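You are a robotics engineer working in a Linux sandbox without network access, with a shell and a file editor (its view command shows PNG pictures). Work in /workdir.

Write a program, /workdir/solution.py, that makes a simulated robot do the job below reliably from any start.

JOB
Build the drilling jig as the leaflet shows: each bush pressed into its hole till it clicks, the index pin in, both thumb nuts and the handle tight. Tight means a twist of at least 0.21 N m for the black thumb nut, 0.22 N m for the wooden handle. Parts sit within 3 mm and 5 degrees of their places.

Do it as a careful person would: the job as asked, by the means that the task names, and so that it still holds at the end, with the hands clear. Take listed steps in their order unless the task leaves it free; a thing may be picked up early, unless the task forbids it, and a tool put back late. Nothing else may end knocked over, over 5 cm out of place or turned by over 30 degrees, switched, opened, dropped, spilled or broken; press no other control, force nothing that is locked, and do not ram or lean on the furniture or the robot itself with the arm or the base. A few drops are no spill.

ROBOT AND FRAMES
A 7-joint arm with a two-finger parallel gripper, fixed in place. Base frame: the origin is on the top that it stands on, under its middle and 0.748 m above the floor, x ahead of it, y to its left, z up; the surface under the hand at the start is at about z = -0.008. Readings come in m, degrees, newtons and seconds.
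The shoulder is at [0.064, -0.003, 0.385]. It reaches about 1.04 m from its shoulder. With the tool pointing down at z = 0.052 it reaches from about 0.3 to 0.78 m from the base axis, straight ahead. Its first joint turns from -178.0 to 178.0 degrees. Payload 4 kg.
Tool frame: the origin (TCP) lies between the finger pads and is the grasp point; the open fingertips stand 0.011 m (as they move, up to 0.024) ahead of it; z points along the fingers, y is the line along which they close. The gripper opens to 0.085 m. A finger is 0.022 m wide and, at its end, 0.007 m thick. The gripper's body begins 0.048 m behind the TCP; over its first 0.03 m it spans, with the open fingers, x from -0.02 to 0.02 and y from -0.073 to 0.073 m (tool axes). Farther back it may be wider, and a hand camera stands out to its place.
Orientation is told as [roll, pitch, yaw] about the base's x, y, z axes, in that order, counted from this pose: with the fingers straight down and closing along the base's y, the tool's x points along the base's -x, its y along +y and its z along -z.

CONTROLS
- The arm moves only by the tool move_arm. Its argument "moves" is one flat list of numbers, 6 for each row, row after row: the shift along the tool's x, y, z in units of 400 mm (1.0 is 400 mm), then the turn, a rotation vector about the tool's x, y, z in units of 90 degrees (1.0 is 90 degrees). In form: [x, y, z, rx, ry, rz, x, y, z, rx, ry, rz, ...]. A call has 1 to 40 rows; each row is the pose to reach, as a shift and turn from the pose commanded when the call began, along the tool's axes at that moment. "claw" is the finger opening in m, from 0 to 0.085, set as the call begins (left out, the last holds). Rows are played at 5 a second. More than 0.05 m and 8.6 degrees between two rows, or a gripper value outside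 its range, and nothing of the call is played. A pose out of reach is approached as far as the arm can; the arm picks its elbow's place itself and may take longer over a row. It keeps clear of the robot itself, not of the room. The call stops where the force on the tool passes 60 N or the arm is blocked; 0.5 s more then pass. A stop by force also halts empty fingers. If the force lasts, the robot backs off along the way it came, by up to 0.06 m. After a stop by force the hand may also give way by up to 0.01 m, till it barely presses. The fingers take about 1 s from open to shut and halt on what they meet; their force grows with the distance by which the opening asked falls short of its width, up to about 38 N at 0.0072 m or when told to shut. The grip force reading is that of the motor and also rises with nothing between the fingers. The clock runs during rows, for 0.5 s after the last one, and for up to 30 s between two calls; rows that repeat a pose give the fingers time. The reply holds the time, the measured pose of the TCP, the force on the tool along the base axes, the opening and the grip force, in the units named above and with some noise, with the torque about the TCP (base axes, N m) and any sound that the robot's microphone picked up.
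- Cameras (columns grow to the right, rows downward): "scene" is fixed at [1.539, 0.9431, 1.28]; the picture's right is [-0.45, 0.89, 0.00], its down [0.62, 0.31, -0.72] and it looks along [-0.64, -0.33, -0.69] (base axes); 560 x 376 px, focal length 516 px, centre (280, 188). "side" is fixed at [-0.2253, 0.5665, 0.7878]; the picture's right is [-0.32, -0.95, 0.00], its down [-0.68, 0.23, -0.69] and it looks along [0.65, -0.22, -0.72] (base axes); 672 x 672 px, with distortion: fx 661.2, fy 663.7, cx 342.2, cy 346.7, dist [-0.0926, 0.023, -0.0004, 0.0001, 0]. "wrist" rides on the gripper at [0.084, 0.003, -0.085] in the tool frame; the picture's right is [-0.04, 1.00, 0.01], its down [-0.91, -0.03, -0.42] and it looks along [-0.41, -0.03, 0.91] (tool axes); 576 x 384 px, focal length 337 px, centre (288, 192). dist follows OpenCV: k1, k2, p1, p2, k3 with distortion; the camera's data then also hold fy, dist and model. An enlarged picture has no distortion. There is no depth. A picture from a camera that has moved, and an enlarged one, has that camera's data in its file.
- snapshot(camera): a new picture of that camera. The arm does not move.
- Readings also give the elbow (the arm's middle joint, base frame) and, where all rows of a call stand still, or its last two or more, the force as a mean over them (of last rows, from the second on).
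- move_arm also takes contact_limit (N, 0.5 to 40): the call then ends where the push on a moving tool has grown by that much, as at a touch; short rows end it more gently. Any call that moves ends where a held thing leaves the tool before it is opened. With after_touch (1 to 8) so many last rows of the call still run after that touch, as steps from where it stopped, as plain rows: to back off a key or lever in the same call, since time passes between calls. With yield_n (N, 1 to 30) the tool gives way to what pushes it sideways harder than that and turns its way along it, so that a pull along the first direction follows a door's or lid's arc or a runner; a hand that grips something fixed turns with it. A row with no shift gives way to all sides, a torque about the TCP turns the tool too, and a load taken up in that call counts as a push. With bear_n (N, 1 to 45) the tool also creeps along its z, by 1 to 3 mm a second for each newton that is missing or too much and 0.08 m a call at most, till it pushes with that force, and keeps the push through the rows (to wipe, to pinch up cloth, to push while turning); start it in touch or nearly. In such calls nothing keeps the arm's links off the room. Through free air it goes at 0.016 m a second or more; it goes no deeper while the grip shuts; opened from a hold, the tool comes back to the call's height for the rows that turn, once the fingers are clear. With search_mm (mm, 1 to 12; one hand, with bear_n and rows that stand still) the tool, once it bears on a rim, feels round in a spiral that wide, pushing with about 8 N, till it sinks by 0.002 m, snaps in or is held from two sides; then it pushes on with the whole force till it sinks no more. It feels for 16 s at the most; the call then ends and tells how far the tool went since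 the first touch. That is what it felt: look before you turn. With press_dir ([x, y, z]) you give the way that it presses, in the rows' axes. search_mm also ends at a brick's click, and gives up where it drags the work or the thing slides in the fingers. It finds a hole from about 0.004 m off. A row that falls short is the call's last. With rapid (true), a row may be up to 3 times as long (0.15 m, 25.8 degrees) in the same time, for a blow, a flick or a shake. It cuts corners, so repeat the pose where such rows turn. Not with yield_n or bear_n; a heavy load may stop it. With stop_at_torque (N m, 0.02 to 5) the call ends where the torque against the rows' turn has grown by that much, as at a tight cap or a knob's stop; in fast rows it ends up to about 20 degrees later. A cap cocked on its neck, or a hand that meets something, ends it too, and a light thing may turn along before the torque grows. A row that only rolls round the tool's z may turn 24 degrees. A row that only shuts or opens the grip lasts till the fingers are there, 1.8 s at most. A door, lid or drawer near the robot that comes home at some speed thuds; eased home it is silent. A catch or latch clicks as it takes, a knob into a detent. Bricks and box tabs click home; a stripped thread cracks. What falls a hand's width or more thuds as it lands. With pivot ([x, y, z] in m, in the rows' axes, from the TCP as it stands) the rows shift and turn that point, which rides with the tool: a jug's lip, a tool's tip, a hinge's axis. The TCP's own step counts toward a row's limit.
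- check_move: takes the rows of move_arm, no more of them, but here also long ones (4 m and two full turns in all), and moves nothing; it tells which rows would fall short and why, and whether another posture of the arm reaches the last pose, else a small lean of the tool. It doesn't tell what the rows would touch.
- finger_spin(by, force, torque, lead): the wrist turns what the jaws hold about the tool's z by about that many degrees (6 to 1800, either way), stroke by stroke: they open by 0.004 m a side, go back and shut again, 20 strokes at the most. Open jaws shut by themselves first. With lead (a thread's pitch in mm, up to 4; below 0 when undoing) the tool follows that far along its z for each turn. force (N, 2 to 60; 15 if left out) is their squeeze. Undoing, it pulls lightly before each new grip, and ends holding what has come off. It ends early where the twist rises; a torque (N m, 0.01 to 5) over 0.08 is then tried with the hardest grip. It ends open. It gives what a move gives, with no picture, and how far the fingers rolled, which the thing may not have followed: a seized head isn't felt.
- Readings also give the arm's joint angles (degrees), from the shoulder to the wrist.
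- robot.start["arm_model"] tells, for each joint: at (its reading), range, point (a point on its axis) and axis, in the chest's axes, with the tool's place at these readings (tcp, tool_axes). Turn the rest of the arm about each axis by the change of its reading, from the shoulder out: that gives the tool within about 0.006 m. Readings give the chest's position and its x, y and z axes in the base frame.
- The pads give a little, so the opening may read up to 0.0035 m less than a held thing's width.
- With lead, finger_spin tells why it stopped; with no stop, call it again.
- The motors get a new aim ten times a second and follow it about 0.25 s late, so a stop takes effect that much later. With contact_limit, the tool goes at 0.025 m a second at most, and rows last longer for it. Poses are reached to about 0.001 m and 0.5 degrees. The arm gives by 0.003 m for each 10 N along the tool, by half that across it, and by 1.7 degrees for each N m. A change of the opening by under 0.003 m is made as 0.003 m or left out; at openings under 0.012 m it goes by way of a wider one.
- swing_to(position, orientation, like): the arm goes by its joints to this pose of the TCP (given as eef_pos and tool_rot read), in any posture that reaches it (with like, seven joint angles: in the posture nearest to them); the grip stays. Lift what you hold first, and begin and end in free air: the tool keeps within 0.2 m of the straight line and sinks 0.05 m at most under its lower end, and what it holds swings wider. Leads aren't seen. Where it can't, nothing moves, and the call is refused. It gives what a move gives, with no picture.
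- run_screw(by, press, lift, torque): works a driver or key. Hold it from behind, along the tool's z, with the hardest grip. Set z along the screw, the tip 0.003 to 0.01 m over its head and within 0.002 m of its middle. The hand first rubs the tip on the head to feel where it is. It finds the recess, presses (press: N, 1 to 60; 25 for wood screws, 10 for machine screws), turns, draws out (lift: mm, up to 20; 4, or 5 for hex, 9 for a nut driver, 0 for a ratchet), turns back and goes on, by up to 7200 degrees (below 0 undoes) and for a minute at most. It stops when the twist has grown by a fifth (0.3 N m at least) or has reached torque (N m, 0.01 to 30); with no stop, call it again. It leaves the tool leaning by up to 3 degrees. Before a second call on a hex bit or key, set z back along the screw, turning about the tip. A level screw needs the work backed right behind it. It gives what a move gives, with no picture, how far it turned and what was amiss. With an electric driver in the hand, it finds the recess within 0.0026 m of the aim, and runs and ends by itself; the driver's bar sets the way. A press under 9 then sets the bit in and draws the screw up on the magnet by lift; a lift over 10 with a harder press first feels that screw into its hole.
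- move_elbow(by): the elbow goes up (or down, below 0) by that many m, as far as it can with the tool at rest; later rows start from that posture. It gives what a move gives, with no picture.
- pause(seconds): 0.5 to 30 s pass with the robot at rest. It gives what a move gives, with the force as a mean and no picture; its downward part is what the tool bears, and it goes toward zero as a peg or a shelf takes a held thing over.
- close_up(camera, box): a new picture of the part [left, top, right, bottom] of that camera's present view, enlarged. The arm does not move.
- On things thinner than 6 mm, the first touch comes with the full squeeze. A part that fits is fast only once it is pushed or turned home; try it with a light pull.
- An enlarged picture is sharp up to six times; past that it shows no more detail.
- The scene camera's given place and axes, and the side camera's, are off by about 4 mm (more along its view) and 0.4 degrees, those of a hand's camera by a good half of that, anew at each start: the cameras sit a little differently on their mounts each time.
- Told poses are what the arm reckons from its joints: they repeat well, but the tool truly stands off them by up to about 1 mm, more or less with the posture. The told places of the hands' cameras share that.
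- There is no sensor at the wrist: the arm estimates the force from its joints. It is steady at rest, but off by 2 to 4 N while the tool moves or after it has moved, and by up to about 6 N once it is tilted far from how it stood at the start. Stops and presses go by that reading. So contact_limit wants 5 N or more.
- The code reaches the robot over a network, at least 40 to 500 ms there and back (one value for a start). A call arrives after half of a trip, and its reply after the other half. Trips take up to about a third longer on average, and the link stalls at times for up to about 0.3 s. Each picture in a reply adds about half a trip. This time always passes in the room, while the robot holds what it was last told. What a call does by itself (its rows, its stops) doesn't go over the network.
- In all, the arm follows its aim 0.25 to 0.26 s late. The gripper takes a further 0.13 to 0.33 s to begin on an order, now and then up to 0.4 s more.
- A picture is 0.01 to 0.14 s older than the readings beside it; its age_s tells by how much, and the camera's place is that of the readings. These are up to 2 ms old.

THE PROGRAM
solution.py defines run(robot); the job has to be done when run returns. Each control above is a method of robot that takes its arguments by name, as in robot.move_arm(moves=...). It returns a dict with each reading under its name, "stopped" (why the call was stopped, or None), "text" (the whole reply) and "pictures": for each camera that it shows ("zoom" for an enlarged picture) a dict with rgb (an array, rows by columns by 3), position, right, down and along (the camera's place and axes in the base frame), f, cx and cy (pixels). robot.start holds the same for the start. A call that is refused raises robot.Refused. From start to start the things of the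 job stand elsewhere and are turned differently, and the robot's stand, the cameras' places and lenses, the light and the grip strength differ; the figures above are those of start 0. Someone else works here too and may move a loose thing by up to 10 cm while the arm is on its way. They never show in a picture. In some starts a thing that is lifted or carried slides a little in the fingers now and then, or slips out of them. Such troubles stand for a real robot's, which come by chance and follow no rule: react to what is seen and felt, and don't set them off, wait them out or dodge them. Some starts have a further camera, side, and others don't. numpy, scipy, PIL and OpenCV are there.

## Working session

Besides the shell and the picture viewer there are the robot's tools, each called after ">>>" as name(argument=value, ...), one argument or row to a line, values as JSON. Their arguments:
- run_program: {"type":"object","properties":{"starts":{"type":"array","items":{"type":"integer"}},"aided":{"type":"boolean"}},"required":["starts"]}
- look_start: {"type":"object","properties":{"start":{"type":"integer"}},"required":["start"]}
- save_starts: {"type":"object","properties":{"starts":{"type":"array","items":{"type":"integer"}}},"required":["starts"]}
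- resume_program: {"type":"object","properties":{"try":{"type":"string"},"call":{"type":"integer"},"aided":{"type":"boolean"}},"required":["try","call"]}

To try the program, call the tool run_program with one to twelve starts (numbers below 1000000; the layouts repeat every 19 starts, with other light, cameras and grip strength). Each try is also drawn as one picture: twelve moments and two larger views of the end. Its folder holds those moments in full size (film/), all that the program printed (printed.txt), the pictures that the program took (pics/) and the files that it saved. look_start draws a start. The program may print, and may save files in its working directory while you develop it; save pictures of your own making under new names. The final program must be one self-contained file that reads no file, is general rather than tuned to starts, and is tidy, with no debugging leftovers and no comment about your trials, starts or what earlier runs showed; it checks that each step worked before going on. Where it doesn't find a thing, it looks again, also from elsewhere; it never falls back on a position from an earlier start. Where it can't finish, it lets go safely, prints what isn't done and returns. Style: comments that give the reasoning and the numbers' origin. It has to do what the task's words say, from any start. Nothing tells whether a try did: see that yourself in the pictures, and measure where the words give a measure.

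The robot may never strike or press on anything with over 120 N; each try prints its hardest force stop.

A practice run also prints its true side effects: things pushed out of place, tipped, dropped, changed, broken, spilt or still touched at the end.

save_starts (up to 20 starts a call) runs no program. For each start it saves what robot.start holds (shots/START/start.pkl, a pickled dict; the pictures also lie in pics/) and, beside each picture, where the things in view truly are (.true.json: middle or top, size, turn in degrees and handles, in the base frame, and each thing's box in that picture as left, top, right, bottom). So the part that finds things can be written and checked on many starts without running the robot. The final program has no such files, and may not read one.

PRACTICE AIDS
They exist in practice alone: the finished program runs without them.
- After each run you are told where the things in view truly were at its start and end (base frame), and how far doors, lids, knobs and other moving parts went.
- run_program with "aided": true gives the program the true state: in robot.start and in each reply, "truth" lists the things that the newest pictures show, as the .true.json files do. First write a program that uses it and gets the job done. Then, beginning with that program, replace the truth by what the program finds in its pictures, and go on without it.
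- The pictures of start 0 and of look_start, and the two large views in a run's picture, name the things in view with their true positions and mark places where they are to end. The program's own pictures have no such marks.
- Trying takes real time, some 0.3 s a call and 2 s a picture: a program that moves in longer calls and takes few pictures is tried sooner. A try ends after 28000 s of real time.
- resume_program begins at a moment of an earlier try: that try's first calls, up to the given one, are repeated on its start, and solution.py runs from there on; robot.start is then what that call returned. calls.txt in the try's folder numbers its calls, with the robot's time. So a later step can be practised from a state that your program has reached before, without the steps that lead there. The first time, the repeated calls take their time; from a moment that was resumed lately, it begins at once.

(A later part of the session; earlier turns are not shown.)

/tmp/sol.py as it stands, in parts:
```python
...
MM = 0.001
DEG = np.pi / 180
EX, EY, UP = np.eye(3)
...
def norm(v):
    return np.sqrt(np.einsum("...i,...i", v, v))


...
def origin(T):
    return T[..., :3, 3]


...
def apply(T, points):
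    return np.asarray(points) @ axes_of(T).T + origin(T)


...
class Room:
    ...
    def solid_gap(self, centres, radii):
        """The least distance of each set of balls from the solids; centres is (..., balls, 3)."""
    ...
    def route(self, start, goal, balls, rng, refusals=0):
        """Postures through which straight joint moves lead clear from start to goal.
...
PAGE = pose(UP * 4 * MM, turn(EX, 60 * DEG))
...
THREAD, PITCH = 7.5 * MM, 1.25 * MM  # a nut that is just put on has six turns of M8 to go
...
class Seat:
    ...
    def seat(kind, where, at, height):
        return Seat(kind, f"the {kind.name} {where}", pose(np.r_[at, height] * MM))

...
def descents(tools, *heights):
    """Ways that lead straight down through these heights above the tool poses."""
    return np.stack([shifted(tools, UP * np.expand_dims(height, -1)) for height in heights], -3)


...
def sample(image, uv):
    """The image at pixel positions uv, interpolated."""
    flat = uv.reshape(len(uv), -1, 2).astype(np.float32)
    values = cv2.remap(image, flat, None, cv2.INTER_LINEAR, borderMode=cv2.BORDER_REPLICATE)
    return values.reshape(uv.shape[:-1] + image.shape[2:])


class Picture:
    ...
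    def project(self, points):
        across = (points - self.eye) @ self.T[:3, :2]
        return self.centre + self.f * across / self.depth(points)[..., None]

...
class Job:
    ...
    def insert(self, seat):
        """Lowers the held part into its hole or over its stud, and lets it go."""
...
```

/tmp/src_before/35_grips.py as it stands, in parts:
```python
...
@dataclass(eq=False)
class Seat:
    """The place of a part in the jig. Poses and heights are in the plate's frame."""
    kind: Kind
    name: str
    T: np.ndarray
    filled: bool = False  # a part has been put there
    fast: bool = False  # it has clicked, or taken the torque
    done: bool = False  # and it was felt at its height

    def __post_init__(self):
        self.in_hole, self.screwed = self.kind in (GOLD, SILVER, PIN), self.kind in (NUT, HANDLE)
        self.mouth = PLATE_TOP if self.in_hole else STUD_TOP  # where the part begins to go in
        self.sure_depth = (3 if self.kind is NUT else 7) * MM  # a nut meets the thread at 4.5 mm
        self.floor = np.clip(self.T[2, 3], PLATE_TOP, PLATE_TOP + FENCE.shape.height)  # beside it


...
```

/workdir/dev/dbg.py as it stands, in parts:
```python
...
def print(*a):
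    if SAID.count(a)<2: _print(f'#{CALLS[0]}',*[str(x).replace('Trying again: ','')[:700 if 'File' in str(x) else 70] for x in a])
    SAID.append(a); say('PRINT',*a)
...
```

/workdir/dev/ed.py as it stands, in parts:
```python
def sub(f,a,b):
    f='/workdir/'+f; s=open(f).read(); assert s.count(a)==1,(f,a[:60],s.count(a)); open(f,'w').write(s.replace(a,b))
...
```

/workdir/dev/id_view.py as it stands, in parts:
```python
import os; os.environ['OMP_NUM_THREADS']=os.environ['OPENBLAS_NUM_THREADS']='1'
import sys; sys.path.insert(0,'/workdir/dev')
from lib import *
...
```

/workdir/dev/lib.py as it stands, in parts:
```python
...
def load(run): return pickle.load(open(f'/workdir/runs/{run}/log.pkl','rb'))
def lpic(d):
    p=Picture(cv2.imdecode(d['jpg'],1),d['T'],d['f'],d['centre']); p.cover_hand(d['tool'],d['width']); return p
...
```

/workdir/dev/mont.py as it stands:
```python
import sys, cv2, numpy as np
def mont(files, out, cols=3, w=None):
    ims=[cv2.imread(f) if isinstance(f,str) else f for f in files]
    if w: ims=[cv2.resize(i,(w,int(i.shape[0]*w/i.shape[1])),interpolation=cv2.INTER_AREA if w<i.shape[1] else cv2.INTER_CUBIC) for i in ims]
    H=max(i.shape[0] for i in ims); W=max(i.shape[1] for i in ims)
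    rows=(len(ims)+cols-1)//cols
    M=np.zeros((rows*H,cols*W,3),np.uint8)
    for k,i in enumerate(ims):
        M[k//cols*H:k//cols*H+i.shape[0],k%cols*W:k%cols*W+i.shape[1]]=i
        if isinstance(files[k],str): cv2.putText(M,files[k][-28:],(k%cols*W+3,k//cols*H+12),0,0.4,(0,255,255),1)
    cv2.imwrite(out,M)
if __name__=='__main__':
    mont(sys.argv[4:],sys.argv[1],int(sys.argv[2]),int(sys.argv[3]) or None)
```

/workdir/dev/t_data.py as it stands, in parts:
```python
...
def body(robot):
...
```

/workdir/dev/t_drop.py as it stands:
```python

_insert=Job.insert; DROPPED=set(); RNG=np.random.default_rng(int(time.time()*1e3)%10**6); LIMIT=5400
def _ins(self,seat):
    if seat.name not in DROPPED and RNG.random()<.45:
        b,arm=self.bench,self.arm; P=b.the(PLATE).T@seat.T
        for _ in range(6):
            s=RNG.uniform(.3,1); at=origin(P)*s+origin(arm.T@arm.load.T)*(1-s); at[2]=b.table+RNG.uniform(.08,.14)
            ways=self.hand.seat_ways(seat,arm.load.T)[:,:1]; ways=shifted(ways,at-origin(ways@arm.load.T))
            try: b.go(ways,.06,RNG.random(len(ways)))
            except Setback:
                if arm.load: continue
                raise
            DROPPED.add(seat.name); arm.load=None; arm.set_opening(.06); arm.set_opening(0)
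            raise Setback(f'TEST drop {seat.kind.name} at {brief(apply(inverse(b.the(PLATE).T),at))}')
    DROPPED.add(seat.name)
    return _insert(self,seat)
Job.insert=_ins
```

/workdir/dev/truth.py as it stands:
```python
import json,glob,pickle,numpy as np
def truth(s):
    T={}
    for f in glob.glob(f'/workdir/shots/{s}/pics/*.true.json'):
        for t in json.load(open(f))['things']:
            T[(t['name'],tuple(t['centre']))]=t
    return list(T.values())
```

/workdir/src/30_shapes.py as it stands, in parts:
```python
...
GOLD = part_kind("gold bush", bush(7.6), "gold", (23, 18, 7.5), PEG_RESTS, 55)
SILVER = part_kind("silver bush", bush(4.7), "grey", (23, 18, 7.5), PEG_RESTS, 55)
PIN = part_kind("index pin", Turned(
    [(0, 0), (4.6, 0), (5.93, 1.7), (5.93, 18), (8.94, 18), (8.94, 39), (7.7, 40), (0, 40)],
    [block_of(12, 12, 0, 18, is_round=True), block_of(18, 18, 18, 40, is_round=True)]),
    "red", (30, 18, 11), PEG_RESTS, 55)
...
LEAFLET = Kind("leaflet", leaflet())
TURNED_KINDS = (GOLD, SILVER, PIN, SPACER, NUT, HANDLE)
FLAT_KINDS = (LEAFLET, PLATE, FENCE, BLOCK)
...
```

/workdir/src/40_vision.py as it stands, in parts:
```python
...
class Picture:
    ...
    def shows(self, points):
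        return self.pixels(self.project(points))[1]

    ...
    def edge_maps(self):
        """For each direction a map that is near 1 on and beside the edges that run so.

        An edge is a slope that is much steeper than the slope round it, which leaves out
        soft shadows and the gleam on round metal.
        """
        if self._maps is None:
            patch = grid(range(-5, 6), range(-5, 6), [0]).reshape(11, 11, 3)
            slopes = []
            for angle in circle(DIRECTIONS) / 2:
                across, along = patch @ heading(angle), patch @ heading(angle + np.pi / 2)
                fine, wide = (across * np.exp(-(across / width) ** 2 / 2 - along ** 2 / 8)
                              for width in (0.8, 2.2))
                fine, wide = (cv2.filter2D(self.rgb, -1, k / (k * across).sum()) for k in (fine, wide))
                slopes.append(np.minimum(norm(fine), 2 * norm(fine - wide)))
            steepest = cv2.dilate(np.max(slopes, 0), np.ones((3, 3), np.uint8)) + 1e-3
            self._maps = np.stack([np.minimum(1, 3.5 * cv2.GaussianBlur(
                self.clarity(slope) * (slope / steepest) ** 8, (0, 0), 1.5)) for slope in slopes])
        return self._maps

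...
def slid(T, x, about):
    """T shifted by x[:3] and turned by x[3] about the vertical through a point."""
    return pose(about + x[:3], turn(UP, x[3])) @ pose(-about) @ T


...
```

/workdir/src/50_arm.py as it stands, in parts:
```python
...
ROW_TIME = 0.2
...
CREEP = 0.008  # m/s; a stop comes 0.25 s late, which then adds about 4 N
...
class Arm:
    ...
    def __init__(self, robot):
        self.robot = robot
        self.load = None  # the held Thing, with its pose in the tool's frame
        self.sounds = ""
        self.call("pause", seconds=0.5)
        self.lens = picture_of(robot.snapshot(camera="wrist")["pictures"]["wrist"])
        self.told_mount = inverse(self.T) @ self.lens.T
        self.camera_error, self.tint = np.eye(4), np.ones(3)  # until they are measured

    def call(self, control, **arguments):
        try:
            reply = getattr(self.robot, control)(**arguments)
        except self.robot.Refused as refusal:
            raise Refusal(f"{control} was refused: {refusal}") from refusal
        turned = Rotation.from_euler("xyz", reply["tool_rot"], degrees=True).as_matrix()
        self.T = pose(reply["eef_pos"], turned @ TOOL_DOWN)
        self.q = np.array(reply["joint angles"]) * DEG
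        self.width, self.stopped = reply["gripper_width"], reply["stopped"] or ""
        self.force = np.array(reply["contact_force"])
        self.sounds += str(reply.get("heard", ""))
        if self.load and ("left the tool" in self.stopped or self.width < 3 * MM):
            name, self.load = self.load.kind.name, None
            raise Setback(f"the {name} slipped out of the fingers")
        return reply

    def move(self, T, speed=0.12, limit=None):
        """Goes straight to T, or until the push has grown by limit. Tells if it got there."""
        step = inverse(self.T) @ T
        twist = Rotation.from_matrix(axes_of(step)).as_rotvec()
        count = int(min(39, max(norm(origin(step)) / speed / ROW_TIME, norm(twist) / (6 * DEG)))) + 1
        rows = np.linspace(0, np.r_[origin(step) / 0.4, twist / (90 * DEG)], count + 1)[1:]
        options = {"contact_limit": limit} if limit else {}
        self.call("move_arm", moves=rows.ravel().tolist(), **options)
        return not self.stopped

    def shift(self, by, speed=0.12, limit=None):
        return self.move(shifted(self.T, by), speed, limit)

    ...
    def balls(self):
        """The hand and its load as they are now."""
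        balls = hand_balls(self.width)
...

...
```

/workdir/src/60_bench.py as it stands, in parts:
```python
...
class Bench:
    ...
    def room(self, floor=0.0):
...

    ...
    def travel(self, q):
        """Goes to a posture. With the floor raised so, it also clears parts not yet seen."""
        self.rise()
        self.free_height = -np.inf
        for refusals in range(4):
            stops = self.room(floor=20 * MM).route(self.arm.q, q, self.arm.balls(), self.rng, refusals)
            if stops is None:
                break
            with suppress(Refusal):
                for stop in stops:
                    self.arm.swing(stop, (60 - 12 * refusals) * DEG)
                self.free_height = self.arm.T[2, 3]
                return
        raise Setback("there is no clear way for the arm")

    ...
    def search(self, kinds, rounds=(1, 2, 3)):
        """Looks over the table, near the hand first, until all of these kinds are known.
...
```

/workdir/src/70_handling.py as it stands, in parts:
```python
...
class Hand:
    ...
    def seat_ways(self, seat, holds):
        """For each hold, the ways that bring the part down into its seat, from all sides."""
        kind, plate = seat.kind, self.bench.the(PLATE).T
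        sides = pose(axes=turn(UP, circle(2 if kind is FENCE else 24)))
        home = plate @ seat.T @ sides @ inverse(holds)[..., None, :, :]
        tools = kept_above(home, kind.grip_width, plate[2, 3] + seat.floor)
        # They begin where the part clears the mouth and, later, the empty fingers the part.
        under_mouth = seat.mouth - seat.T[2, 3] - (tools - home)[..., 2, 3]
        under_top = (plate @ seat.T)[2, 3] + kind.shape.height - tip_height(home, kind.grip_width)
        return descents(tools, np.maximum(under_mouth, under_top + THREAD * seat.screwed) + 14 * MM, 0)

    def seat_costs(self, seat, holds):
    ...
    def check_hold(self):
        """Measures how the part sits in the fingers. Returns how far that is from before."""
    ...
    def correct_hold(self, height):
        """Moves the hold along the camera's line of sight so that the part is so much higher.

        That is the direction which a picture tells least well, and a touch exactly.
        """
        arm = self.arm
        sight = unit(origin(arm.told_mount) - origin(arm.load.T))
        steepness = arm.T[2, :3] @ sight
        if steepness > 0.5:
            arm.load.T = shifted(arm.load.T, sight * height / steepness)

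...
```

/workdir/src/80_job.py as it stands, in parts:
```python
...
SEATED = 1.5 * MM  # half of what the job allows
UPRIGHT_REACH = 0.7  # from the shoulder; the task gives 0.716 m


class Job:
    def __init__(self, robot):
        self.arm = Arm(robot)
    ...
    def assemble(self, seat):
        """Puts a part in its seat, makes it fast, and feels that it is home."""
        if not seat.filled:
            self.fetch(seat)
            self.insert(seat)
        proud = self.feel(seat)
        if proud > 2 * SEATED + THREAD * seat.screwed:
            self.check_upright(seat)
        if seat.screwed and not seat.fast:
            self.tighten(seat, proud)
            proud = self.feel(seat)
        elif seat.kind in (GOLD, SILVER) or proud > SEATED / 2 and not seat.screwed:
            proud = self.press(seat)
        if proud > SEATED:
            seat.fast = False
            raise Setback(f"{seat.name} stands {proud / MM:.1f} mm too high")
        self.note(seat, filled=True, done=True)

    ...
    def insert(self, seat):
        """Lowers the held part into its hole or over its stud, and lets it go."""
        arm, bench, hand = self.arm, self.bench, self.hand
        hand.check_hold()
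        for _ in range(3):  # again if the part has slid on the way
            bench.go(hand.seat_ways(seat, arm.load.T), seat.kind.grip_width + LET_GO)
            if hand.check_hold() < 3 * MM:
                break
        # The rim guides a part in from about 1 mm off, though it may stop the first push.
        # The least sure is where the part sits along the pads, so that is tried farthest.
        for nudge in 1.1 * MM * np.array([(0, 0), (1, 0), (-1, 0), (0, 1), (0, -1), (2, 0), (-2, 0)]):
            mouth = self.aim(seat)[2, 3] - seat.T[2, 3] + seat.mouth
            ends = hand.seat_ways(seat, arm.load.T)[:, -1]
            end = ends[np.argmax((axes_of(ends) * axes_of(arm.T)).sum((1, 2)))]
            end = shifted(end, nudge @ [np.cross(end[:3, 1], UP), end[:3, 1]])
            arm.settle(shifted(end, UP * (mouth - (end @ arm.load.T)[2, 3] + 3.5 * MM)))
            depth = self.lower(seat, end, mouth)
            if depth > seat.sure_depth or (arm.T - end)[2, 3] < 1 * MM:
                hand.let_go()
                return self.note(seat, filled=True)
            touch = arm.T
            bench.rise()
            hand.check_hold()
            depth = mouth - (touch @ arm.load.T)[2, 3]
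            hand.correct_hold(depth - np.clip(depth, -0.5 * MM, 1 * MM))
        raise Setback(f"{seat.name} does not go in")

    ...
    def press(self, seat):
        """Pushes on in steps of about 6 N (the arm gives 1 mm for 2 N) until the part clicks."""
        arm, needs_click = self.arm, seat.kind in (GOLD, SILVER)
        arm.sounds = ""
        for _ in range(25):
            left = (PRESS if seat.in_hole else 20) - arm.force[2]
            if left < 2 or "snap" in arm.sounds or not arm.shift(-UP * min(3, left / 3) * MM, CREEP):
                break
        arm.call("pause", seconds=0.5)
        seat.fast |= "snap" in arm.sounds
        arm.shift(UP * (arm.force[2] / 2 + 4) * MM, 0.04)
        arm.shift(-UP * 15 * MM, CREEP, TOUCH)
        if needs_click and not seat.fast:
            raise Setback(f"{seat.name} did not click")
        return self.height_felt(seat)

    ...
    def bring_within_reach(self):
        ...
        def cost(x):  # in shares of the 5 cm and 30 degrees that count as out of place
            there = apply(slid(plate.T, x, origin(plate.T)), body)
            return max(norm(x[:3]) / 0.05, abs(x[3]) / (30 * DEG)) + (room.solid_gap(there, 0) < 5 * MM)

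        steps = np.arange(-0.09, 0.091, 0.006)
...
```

```bash
cd /workdir && python3 - <<'E'
import sys; sys.path.insert(0,'dev')
from lib import *
ims=[]
for run in ('019_start103','019_start109'):
    L=load(run); P=L['pics']; i=[k for k,d in enumerate(P) if d['who']=='read_leaflet'][0]
    p=lpic(P[i]); T=[t for k,t in P[i+1]['things'] if k=='leaflet'][0]@PAGE
    x,y=np.meshgrid(np.linspace(-.21,.21,760),np.linspace(.3,0,543))
    ims.append(sample(p.rgb,p.project(apply(T,np.stack([x,y,0*x],-1))))[...,::-1].astype(np.uint8))
cv2.imwrite('view/a.png',np.hstack(ims))
E
cat src/*.py | awk 'length>100{print NR": "length}' | tr '\n' ' '
```

```text
819: 103 1205: 101 1358: 103 1612: 103 1888: 102 1953: 101 1995: 104 
```

View /workdir/view/a.png

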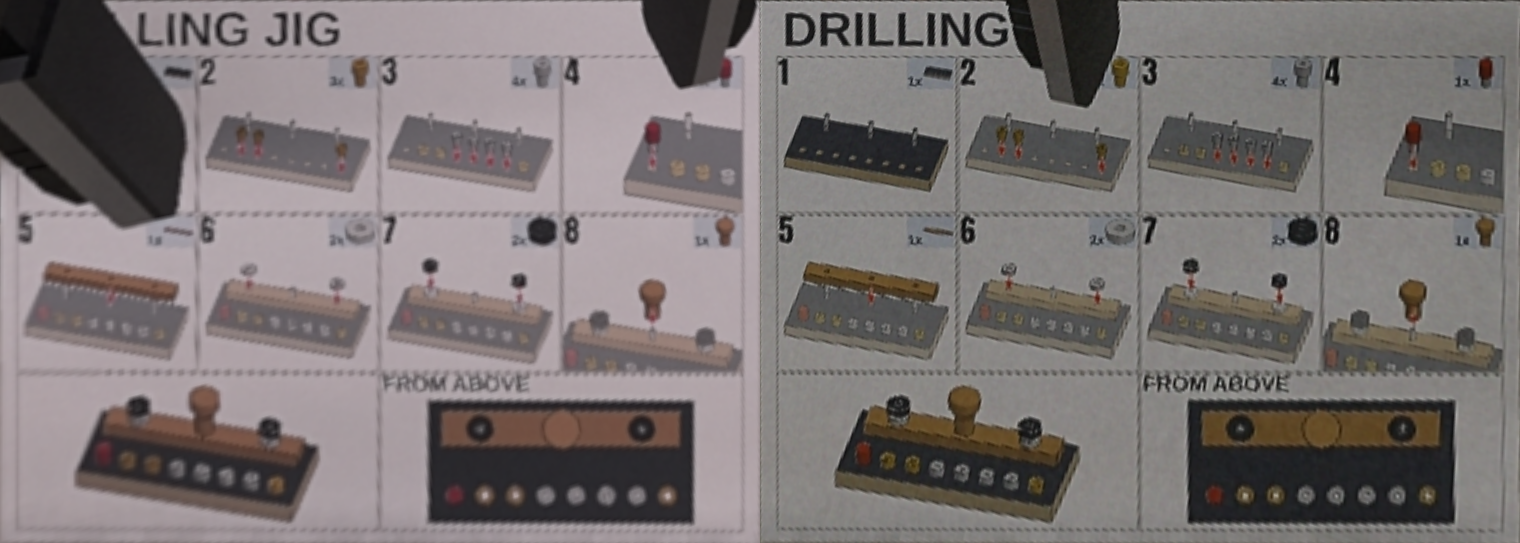

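```bash
cd /workdir && cat > src/00_header.py <<'E'
"""Builds the drilling jig as its leaflet shows.

The hand camera finds the leaflet, the plate and the loose parts by fitting their shapes to
the edges in its pictures. A touch on the plate gives the table's height, and the leaflet's
drawing tells which part goes into which hole. The parts are then fitted in the leaflet's
order: gold bushes, silver bushes, index pin, fence, spacers, thumb nuts, handle.

Each part is looked at once more just before it is gripped, measured in the fingers, lowered
into its seat by feel, and then touched from above to see that it is home. A bush also has to
be heard to click, and a nut or the handle has to take the torque. A step that fails raises a
Setback and is done again from what is then seen, so a part that was moved or has slipped out
of the fingers is sought and taken up anew.
"""

E
python3 - <<'E'
import sys; sys.path.insert(0,'/workdir/dev')
from ed import *
sub('src/40_vision.py','''                fine, wide = (across * np.exp(-(across / width) ** 2 / 2 - along ** 2 / 8)
                              for width in (0.8, 2.2))
                fine, wide = (cv2.filter2D(self.rgb, -1, k / (k * across).sum()) for k in (fine, wide))
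''','''                kernels = [across * np.exp(-(across / width) ** 2 / 2 - along ** 2 / 8)
                           for width in (0.8, 2.2)]
                fine, wide = (cv2.filter2D(self.rgb, -1, k / (k * across).sum()) for k in kernels)
''')
sub('src/50_arm.py','''        count = int(min(39, max(norm(origin(step)) / speed / ROW_TIME, norm(twist) / (6 * DEG)))) + 1
        rows = np.linspace(0, np.r_[origin(step) / 0.4, twist / (90 * DEG)], count + 1)[1:]
''','''        # A call has up to 40 rows, in units of 0.4 m and 90 degrees, 8.6 degrees apart at most.
        count = int(max(norm(origin(step)) / speed / ROW_TIME, norm(twist) / (6 * DEG))) + 1
        rows = np.linspace(0, np.r_[origin(step) / 0.4, twist / (90 * DEG)], min(count, 40) + 1)[1:]
''')
sub('src/60_bench.py','''        for refusals in range(4):
            stops = self.room(floor=20 * MM).route(self.arm.q, q, self.arm.balls(), self.rng, refusals)
''','''        room = self.room(floor=20 * MM)
        for refusals in range(4):
            stops = room.route(self.arm.q, q, self.arm.balls(), self.rng, refusals)
''')
sub('src/70_handling.py','''        return descents(tools, np.maximum(under_mouth, under_top + THREAD * seat.screwed) + 14 * MM, 0)
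''','''        clear = np.maximum(under_mouth, under_top + THREAD * seat.screwed)
        return descents(tools, clear + 14 * MM, 0)
''')
sub('src/80_job.py','''        # The rim guides a part in from about 1 mm off, though it may stop the first push.
        # The least sure is where the part sits along the pads, so that is tried farthest.
        for nudge in 1.1 * MM * np.array([(0, 0), (1, 0), (-1, 0), (0, 1), (0, -1), (2, 0), (-2, 0)]):
''','''        for nudge in NUDGES:
''')
sub('src/80_job.py','''UPRIGHT_REACH = 0.7  # from the shoulder; the task gives 0.716 m
''','''UPRIGHT_REACH = 0.7  # from the shoulder; the task gives 0.716 m
# Where to try a part that does not go in, along and across the pads. A rim guides it in from
# about 1 mm off. The least sure is where it sits along the pads, so that is tried farthest.
NUDGES = 1.1 * MM * np.array([(0, 0), (1, 0), (-1, 0), (0, 1), (0, -1), (2, 0), (-2, 0)])
''')
sub('src/80_job.py','''            if left < 2 or "snap" in arm.sounds or not arm.shift(-UP * min(3, left / 3) * MM, CREEP):
''','''            step = -UP * min(3, left / 3) * MM
            if left < 2 or "snap" in arm.sounds or not arm.shift(step, CREEP):
''')
sub('src/80_job.py','''            there = apply(slid(plate.T, x, origin(plate.T)), body)
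            return max(norm(x[:3]) / 0.05, abs(x[3]) / (30 * DEG)) + (room.solid_gap(there, 0) < 5 * MM)
''','''            bumps = room.solid_gap(apply(slid(plate.T, x, origin(plate.T)), body), 0) < 5 * MM
            return max(norm(x[:3]) / 0.05, abs(x[3]) / (30 * DEG)) + bumps
''')
E
cat > dev/lint.py <<'E'
import ast,re,collections,glob
s=''.join(open(f).read() for f in sorted(glob.glob('/workdir/src/*.py'))); t=ast.parse(s); L=s.split('\n')
uses=collections.Counter(n.id if isinstance(n,ast.Name) else n.attr for n in ast.walk(t) if isinstance(n,(ast.Name,ast.Attribute)) and isinstance(n.ctx,ast.Load))
for n in ast.walk(t):
    if isinstance(n,(ast.FunctionDef,ast.ClassDef)) and not uses[n.name] and not n.name.startswith('__'): print('unused',n.name)
    if isinstance(n,ast.Attribute) and isinstance(n.ctx,ast.Store) and not uses[n.attr]: print('unused attr',n.attr)
    if isinstance(n,ast.Name) and isinstance(n.ctx,ast.Store) and not uses[n.id] and n.id!='_': print('unused name',n.id)
    if isinstance(n,ast.alias) and not uses[n.asname or n.name]: print('unused import',n.name)
    if isinstance(n,ast.FunctionDef):
        ld={m.id for m in ast.walk(n) if isinstance(m,ast.Name) and isinstance(m.ctx,ast.Load)}
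        st={m.id for m in ast.walk(n) if isinstance(m,ast.Name) and isinstance(m.ctx,ast.Store)}|{a.arg for a in n.args.args}
        if st-ld-{'_','self'}: print('unused local',n.name,st-ld-{'_','self'})
for n in t.body:
    if isinstance(n,(ast.FunctionDef,ast.ClassDef)):
        i=min([n.lineno]+[d.lineno for d in n.decorator_list])-1
        if L[i-2:i]!=['',''] or L[i-3]=='': print('blank before',n.name)
        if L[n.end_lineno:n.end_lineno+2]!=['',''] and n is not t.body[-1]: print('blank after',n.name)
for i,l in enumerate(L):
    if len(l)>100: print('long',i+1,l)
    if l!=l.rstrip(): print('trail',i+1)
    if L[i:i+3]==['']*3: print('3 blanks',i+1)
    if re.search(r'#.*\b(trial|run|runs|start|starts|earlier|debug|test)\b',l): print('word',i+1,l)
print(len(L),'lines')
E
python3 dev/lint.py
```

```text
unused run
blank after identify
word 114 # The arm's kinematics: robot.start["arm_model"] with all joints turned to zero.
word 530 # In the page's frame x runs to the right and y up from the middle of its lower edge. Its
word 930     # Straight lines are everywhere, so the edges must be found whichever way they run.
2063 lines
```

```bash
cd /workdir && printf '\n\n' >> src/40_vision.py && python3 - <<'E'
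import re,glob,numpy as np,collections
B=[];A=[];F=collections.defaultdict(list);snd=collections.Counter()
for f in sorted(glob.glob('/workdir/runs/01[4-9]*/log.txt')):
    L=open(f).read().split('\n'); inp=False
    for i,l in enumerate(L):
        m=re.search(r"'heard': (.*)}",l)
        if m: snd[(re.sub(r'[\d.]+','',m[1])[:60],inp)]+=1
        if re.search(r' press\(the \w+ bush',l):
            m=re.search(r'= ([-\d.e]+) \[',L[i-1]); inp=True; fm=0
            if m: B.append(float(m[1])*1e3)
        elif inp:
            m=re.search(r'F \[.*?, .*?, ([-\d.]+)\]',l)
            if m: fm=max(fm,float(m[1]))
            m=re.search(r' = ([-\d.e]+) \[',l)
            if m: A.append(float(m[1])*1e3); inp=False; F[f.split('/')[3]].append(fm)
            if '!!' in l: print(f,l); inp=False
print(len(B),np.percentile(B,[0,1,5,50,95,99,100]).round(2),np.percentile(A,[0,1,5,50,95,99,100]).round(2))
print(sorted((round(min(v)),round(max(v))) for v in F.values())); print(snd)
E
```

```text
279 [0.87 0.9  1.01 1.28 1.51 1.61 1.64] [-0.28 -0.23 -0.16  0.09  0.33  0.43  0.52]
[(9, 36), (12, 28), (12, 31), (12, 32), (12, 33), (12, 37), (13, 30), (13, 32), (14, 33), (14, 33), (14, 34), (14, 34), (14, 35), (14, 36), (15, 32), (15, 32), (15, 32), (15, 34), (15, 38), (16, 32), (16, 39), (17, 31), (17, 32), (17, 33), (17, 38), (17, 39), (18, 30), (18, 32), (18, 34), (18, 38), (19, 33), (19, 36), (20, 31), (20, 32), (21, 32), (21, 35), (22, 33), (22, 36), (24, 36), (30, 36)]
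Counter({("'snap'", True): 279, ("'thud'", False): 39})
```

```bash
cd /workdir && python3 - <<'E'
import sys; sys.path.insert(0,'/workdir/dev')
from ed import *
sub('src/80_job.py','''        arm, needs_click = self.arm, seat.kind in (GOLD, SILVER)
        arm.sounds = ""
''','''        arm = self.arm
''')
sub('src/80_job.py','''or "snap" in arm.sounds or not''','''or arm.clicked or not''')
sub('src/80_job.py','''        seat.fast |= "snap" in arm.sounds
''','')
sub('src/80_job.py','if needs_click and not seat.fast:','if seat.kind in BUSHES and not arm.clicked:')
sub('src/80_job.py','elif seat.kind in (GOLD, SILVER) or proud','elif seat.kind in BUSHES or proud')
sub('src/80_job.py','''        arm, bench, hand = self.arm, self.bench, self.hand
        hand.check_hold()
''','''        arm, bench, hand = self.arm, self.bench, self.hand
        arm.clicked = False
        hand.check_hold()
''')
s=open('src/80_job.py').read().replace('seat.fast','seat.tight'); open('src/80_job.py','w').write(s)
sub('src/35_grips.py' if 'class Seat' in open('src/35_grips.py').read() else 'src/30_shapes.py','''    fast: bool = False  # it has clicked, or taken the torque
    done: bool = False  # and it was felt at its height
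''','''    tight: bool = False  # it has taken the torque
    done: bool = False  # it is fast, and was felt at its height
''')
sub('src/30_shapes.py','TURNED_KINDS = (GOLD, SILVER, PIN,','BUSHES = (GOLD, SILVER)\nTURNED_KINDS = (*BUSHES, PIN,')
sub('src/50_arm.py','''        self.sounds = ""
''','''        self.clicked = False  # whether the microphone has heard a part snap home
''')
sub('src/50_arm.py','''self.sounds += str(reply.get("heard", ""))''','''self.clicked |= "snap" in str(reply.get("heard"))''')
E
grep -n "sounds\|\.fast" src/*.py dev/dbg.py dev/t_job.py dev/t_drop.py; python3 dev/lint.py | grep -v word; dev/build.sh dev/dbg.py dev/t_job.py; python3 -c "import solution"
```

```text
unused run
2065 lines
```

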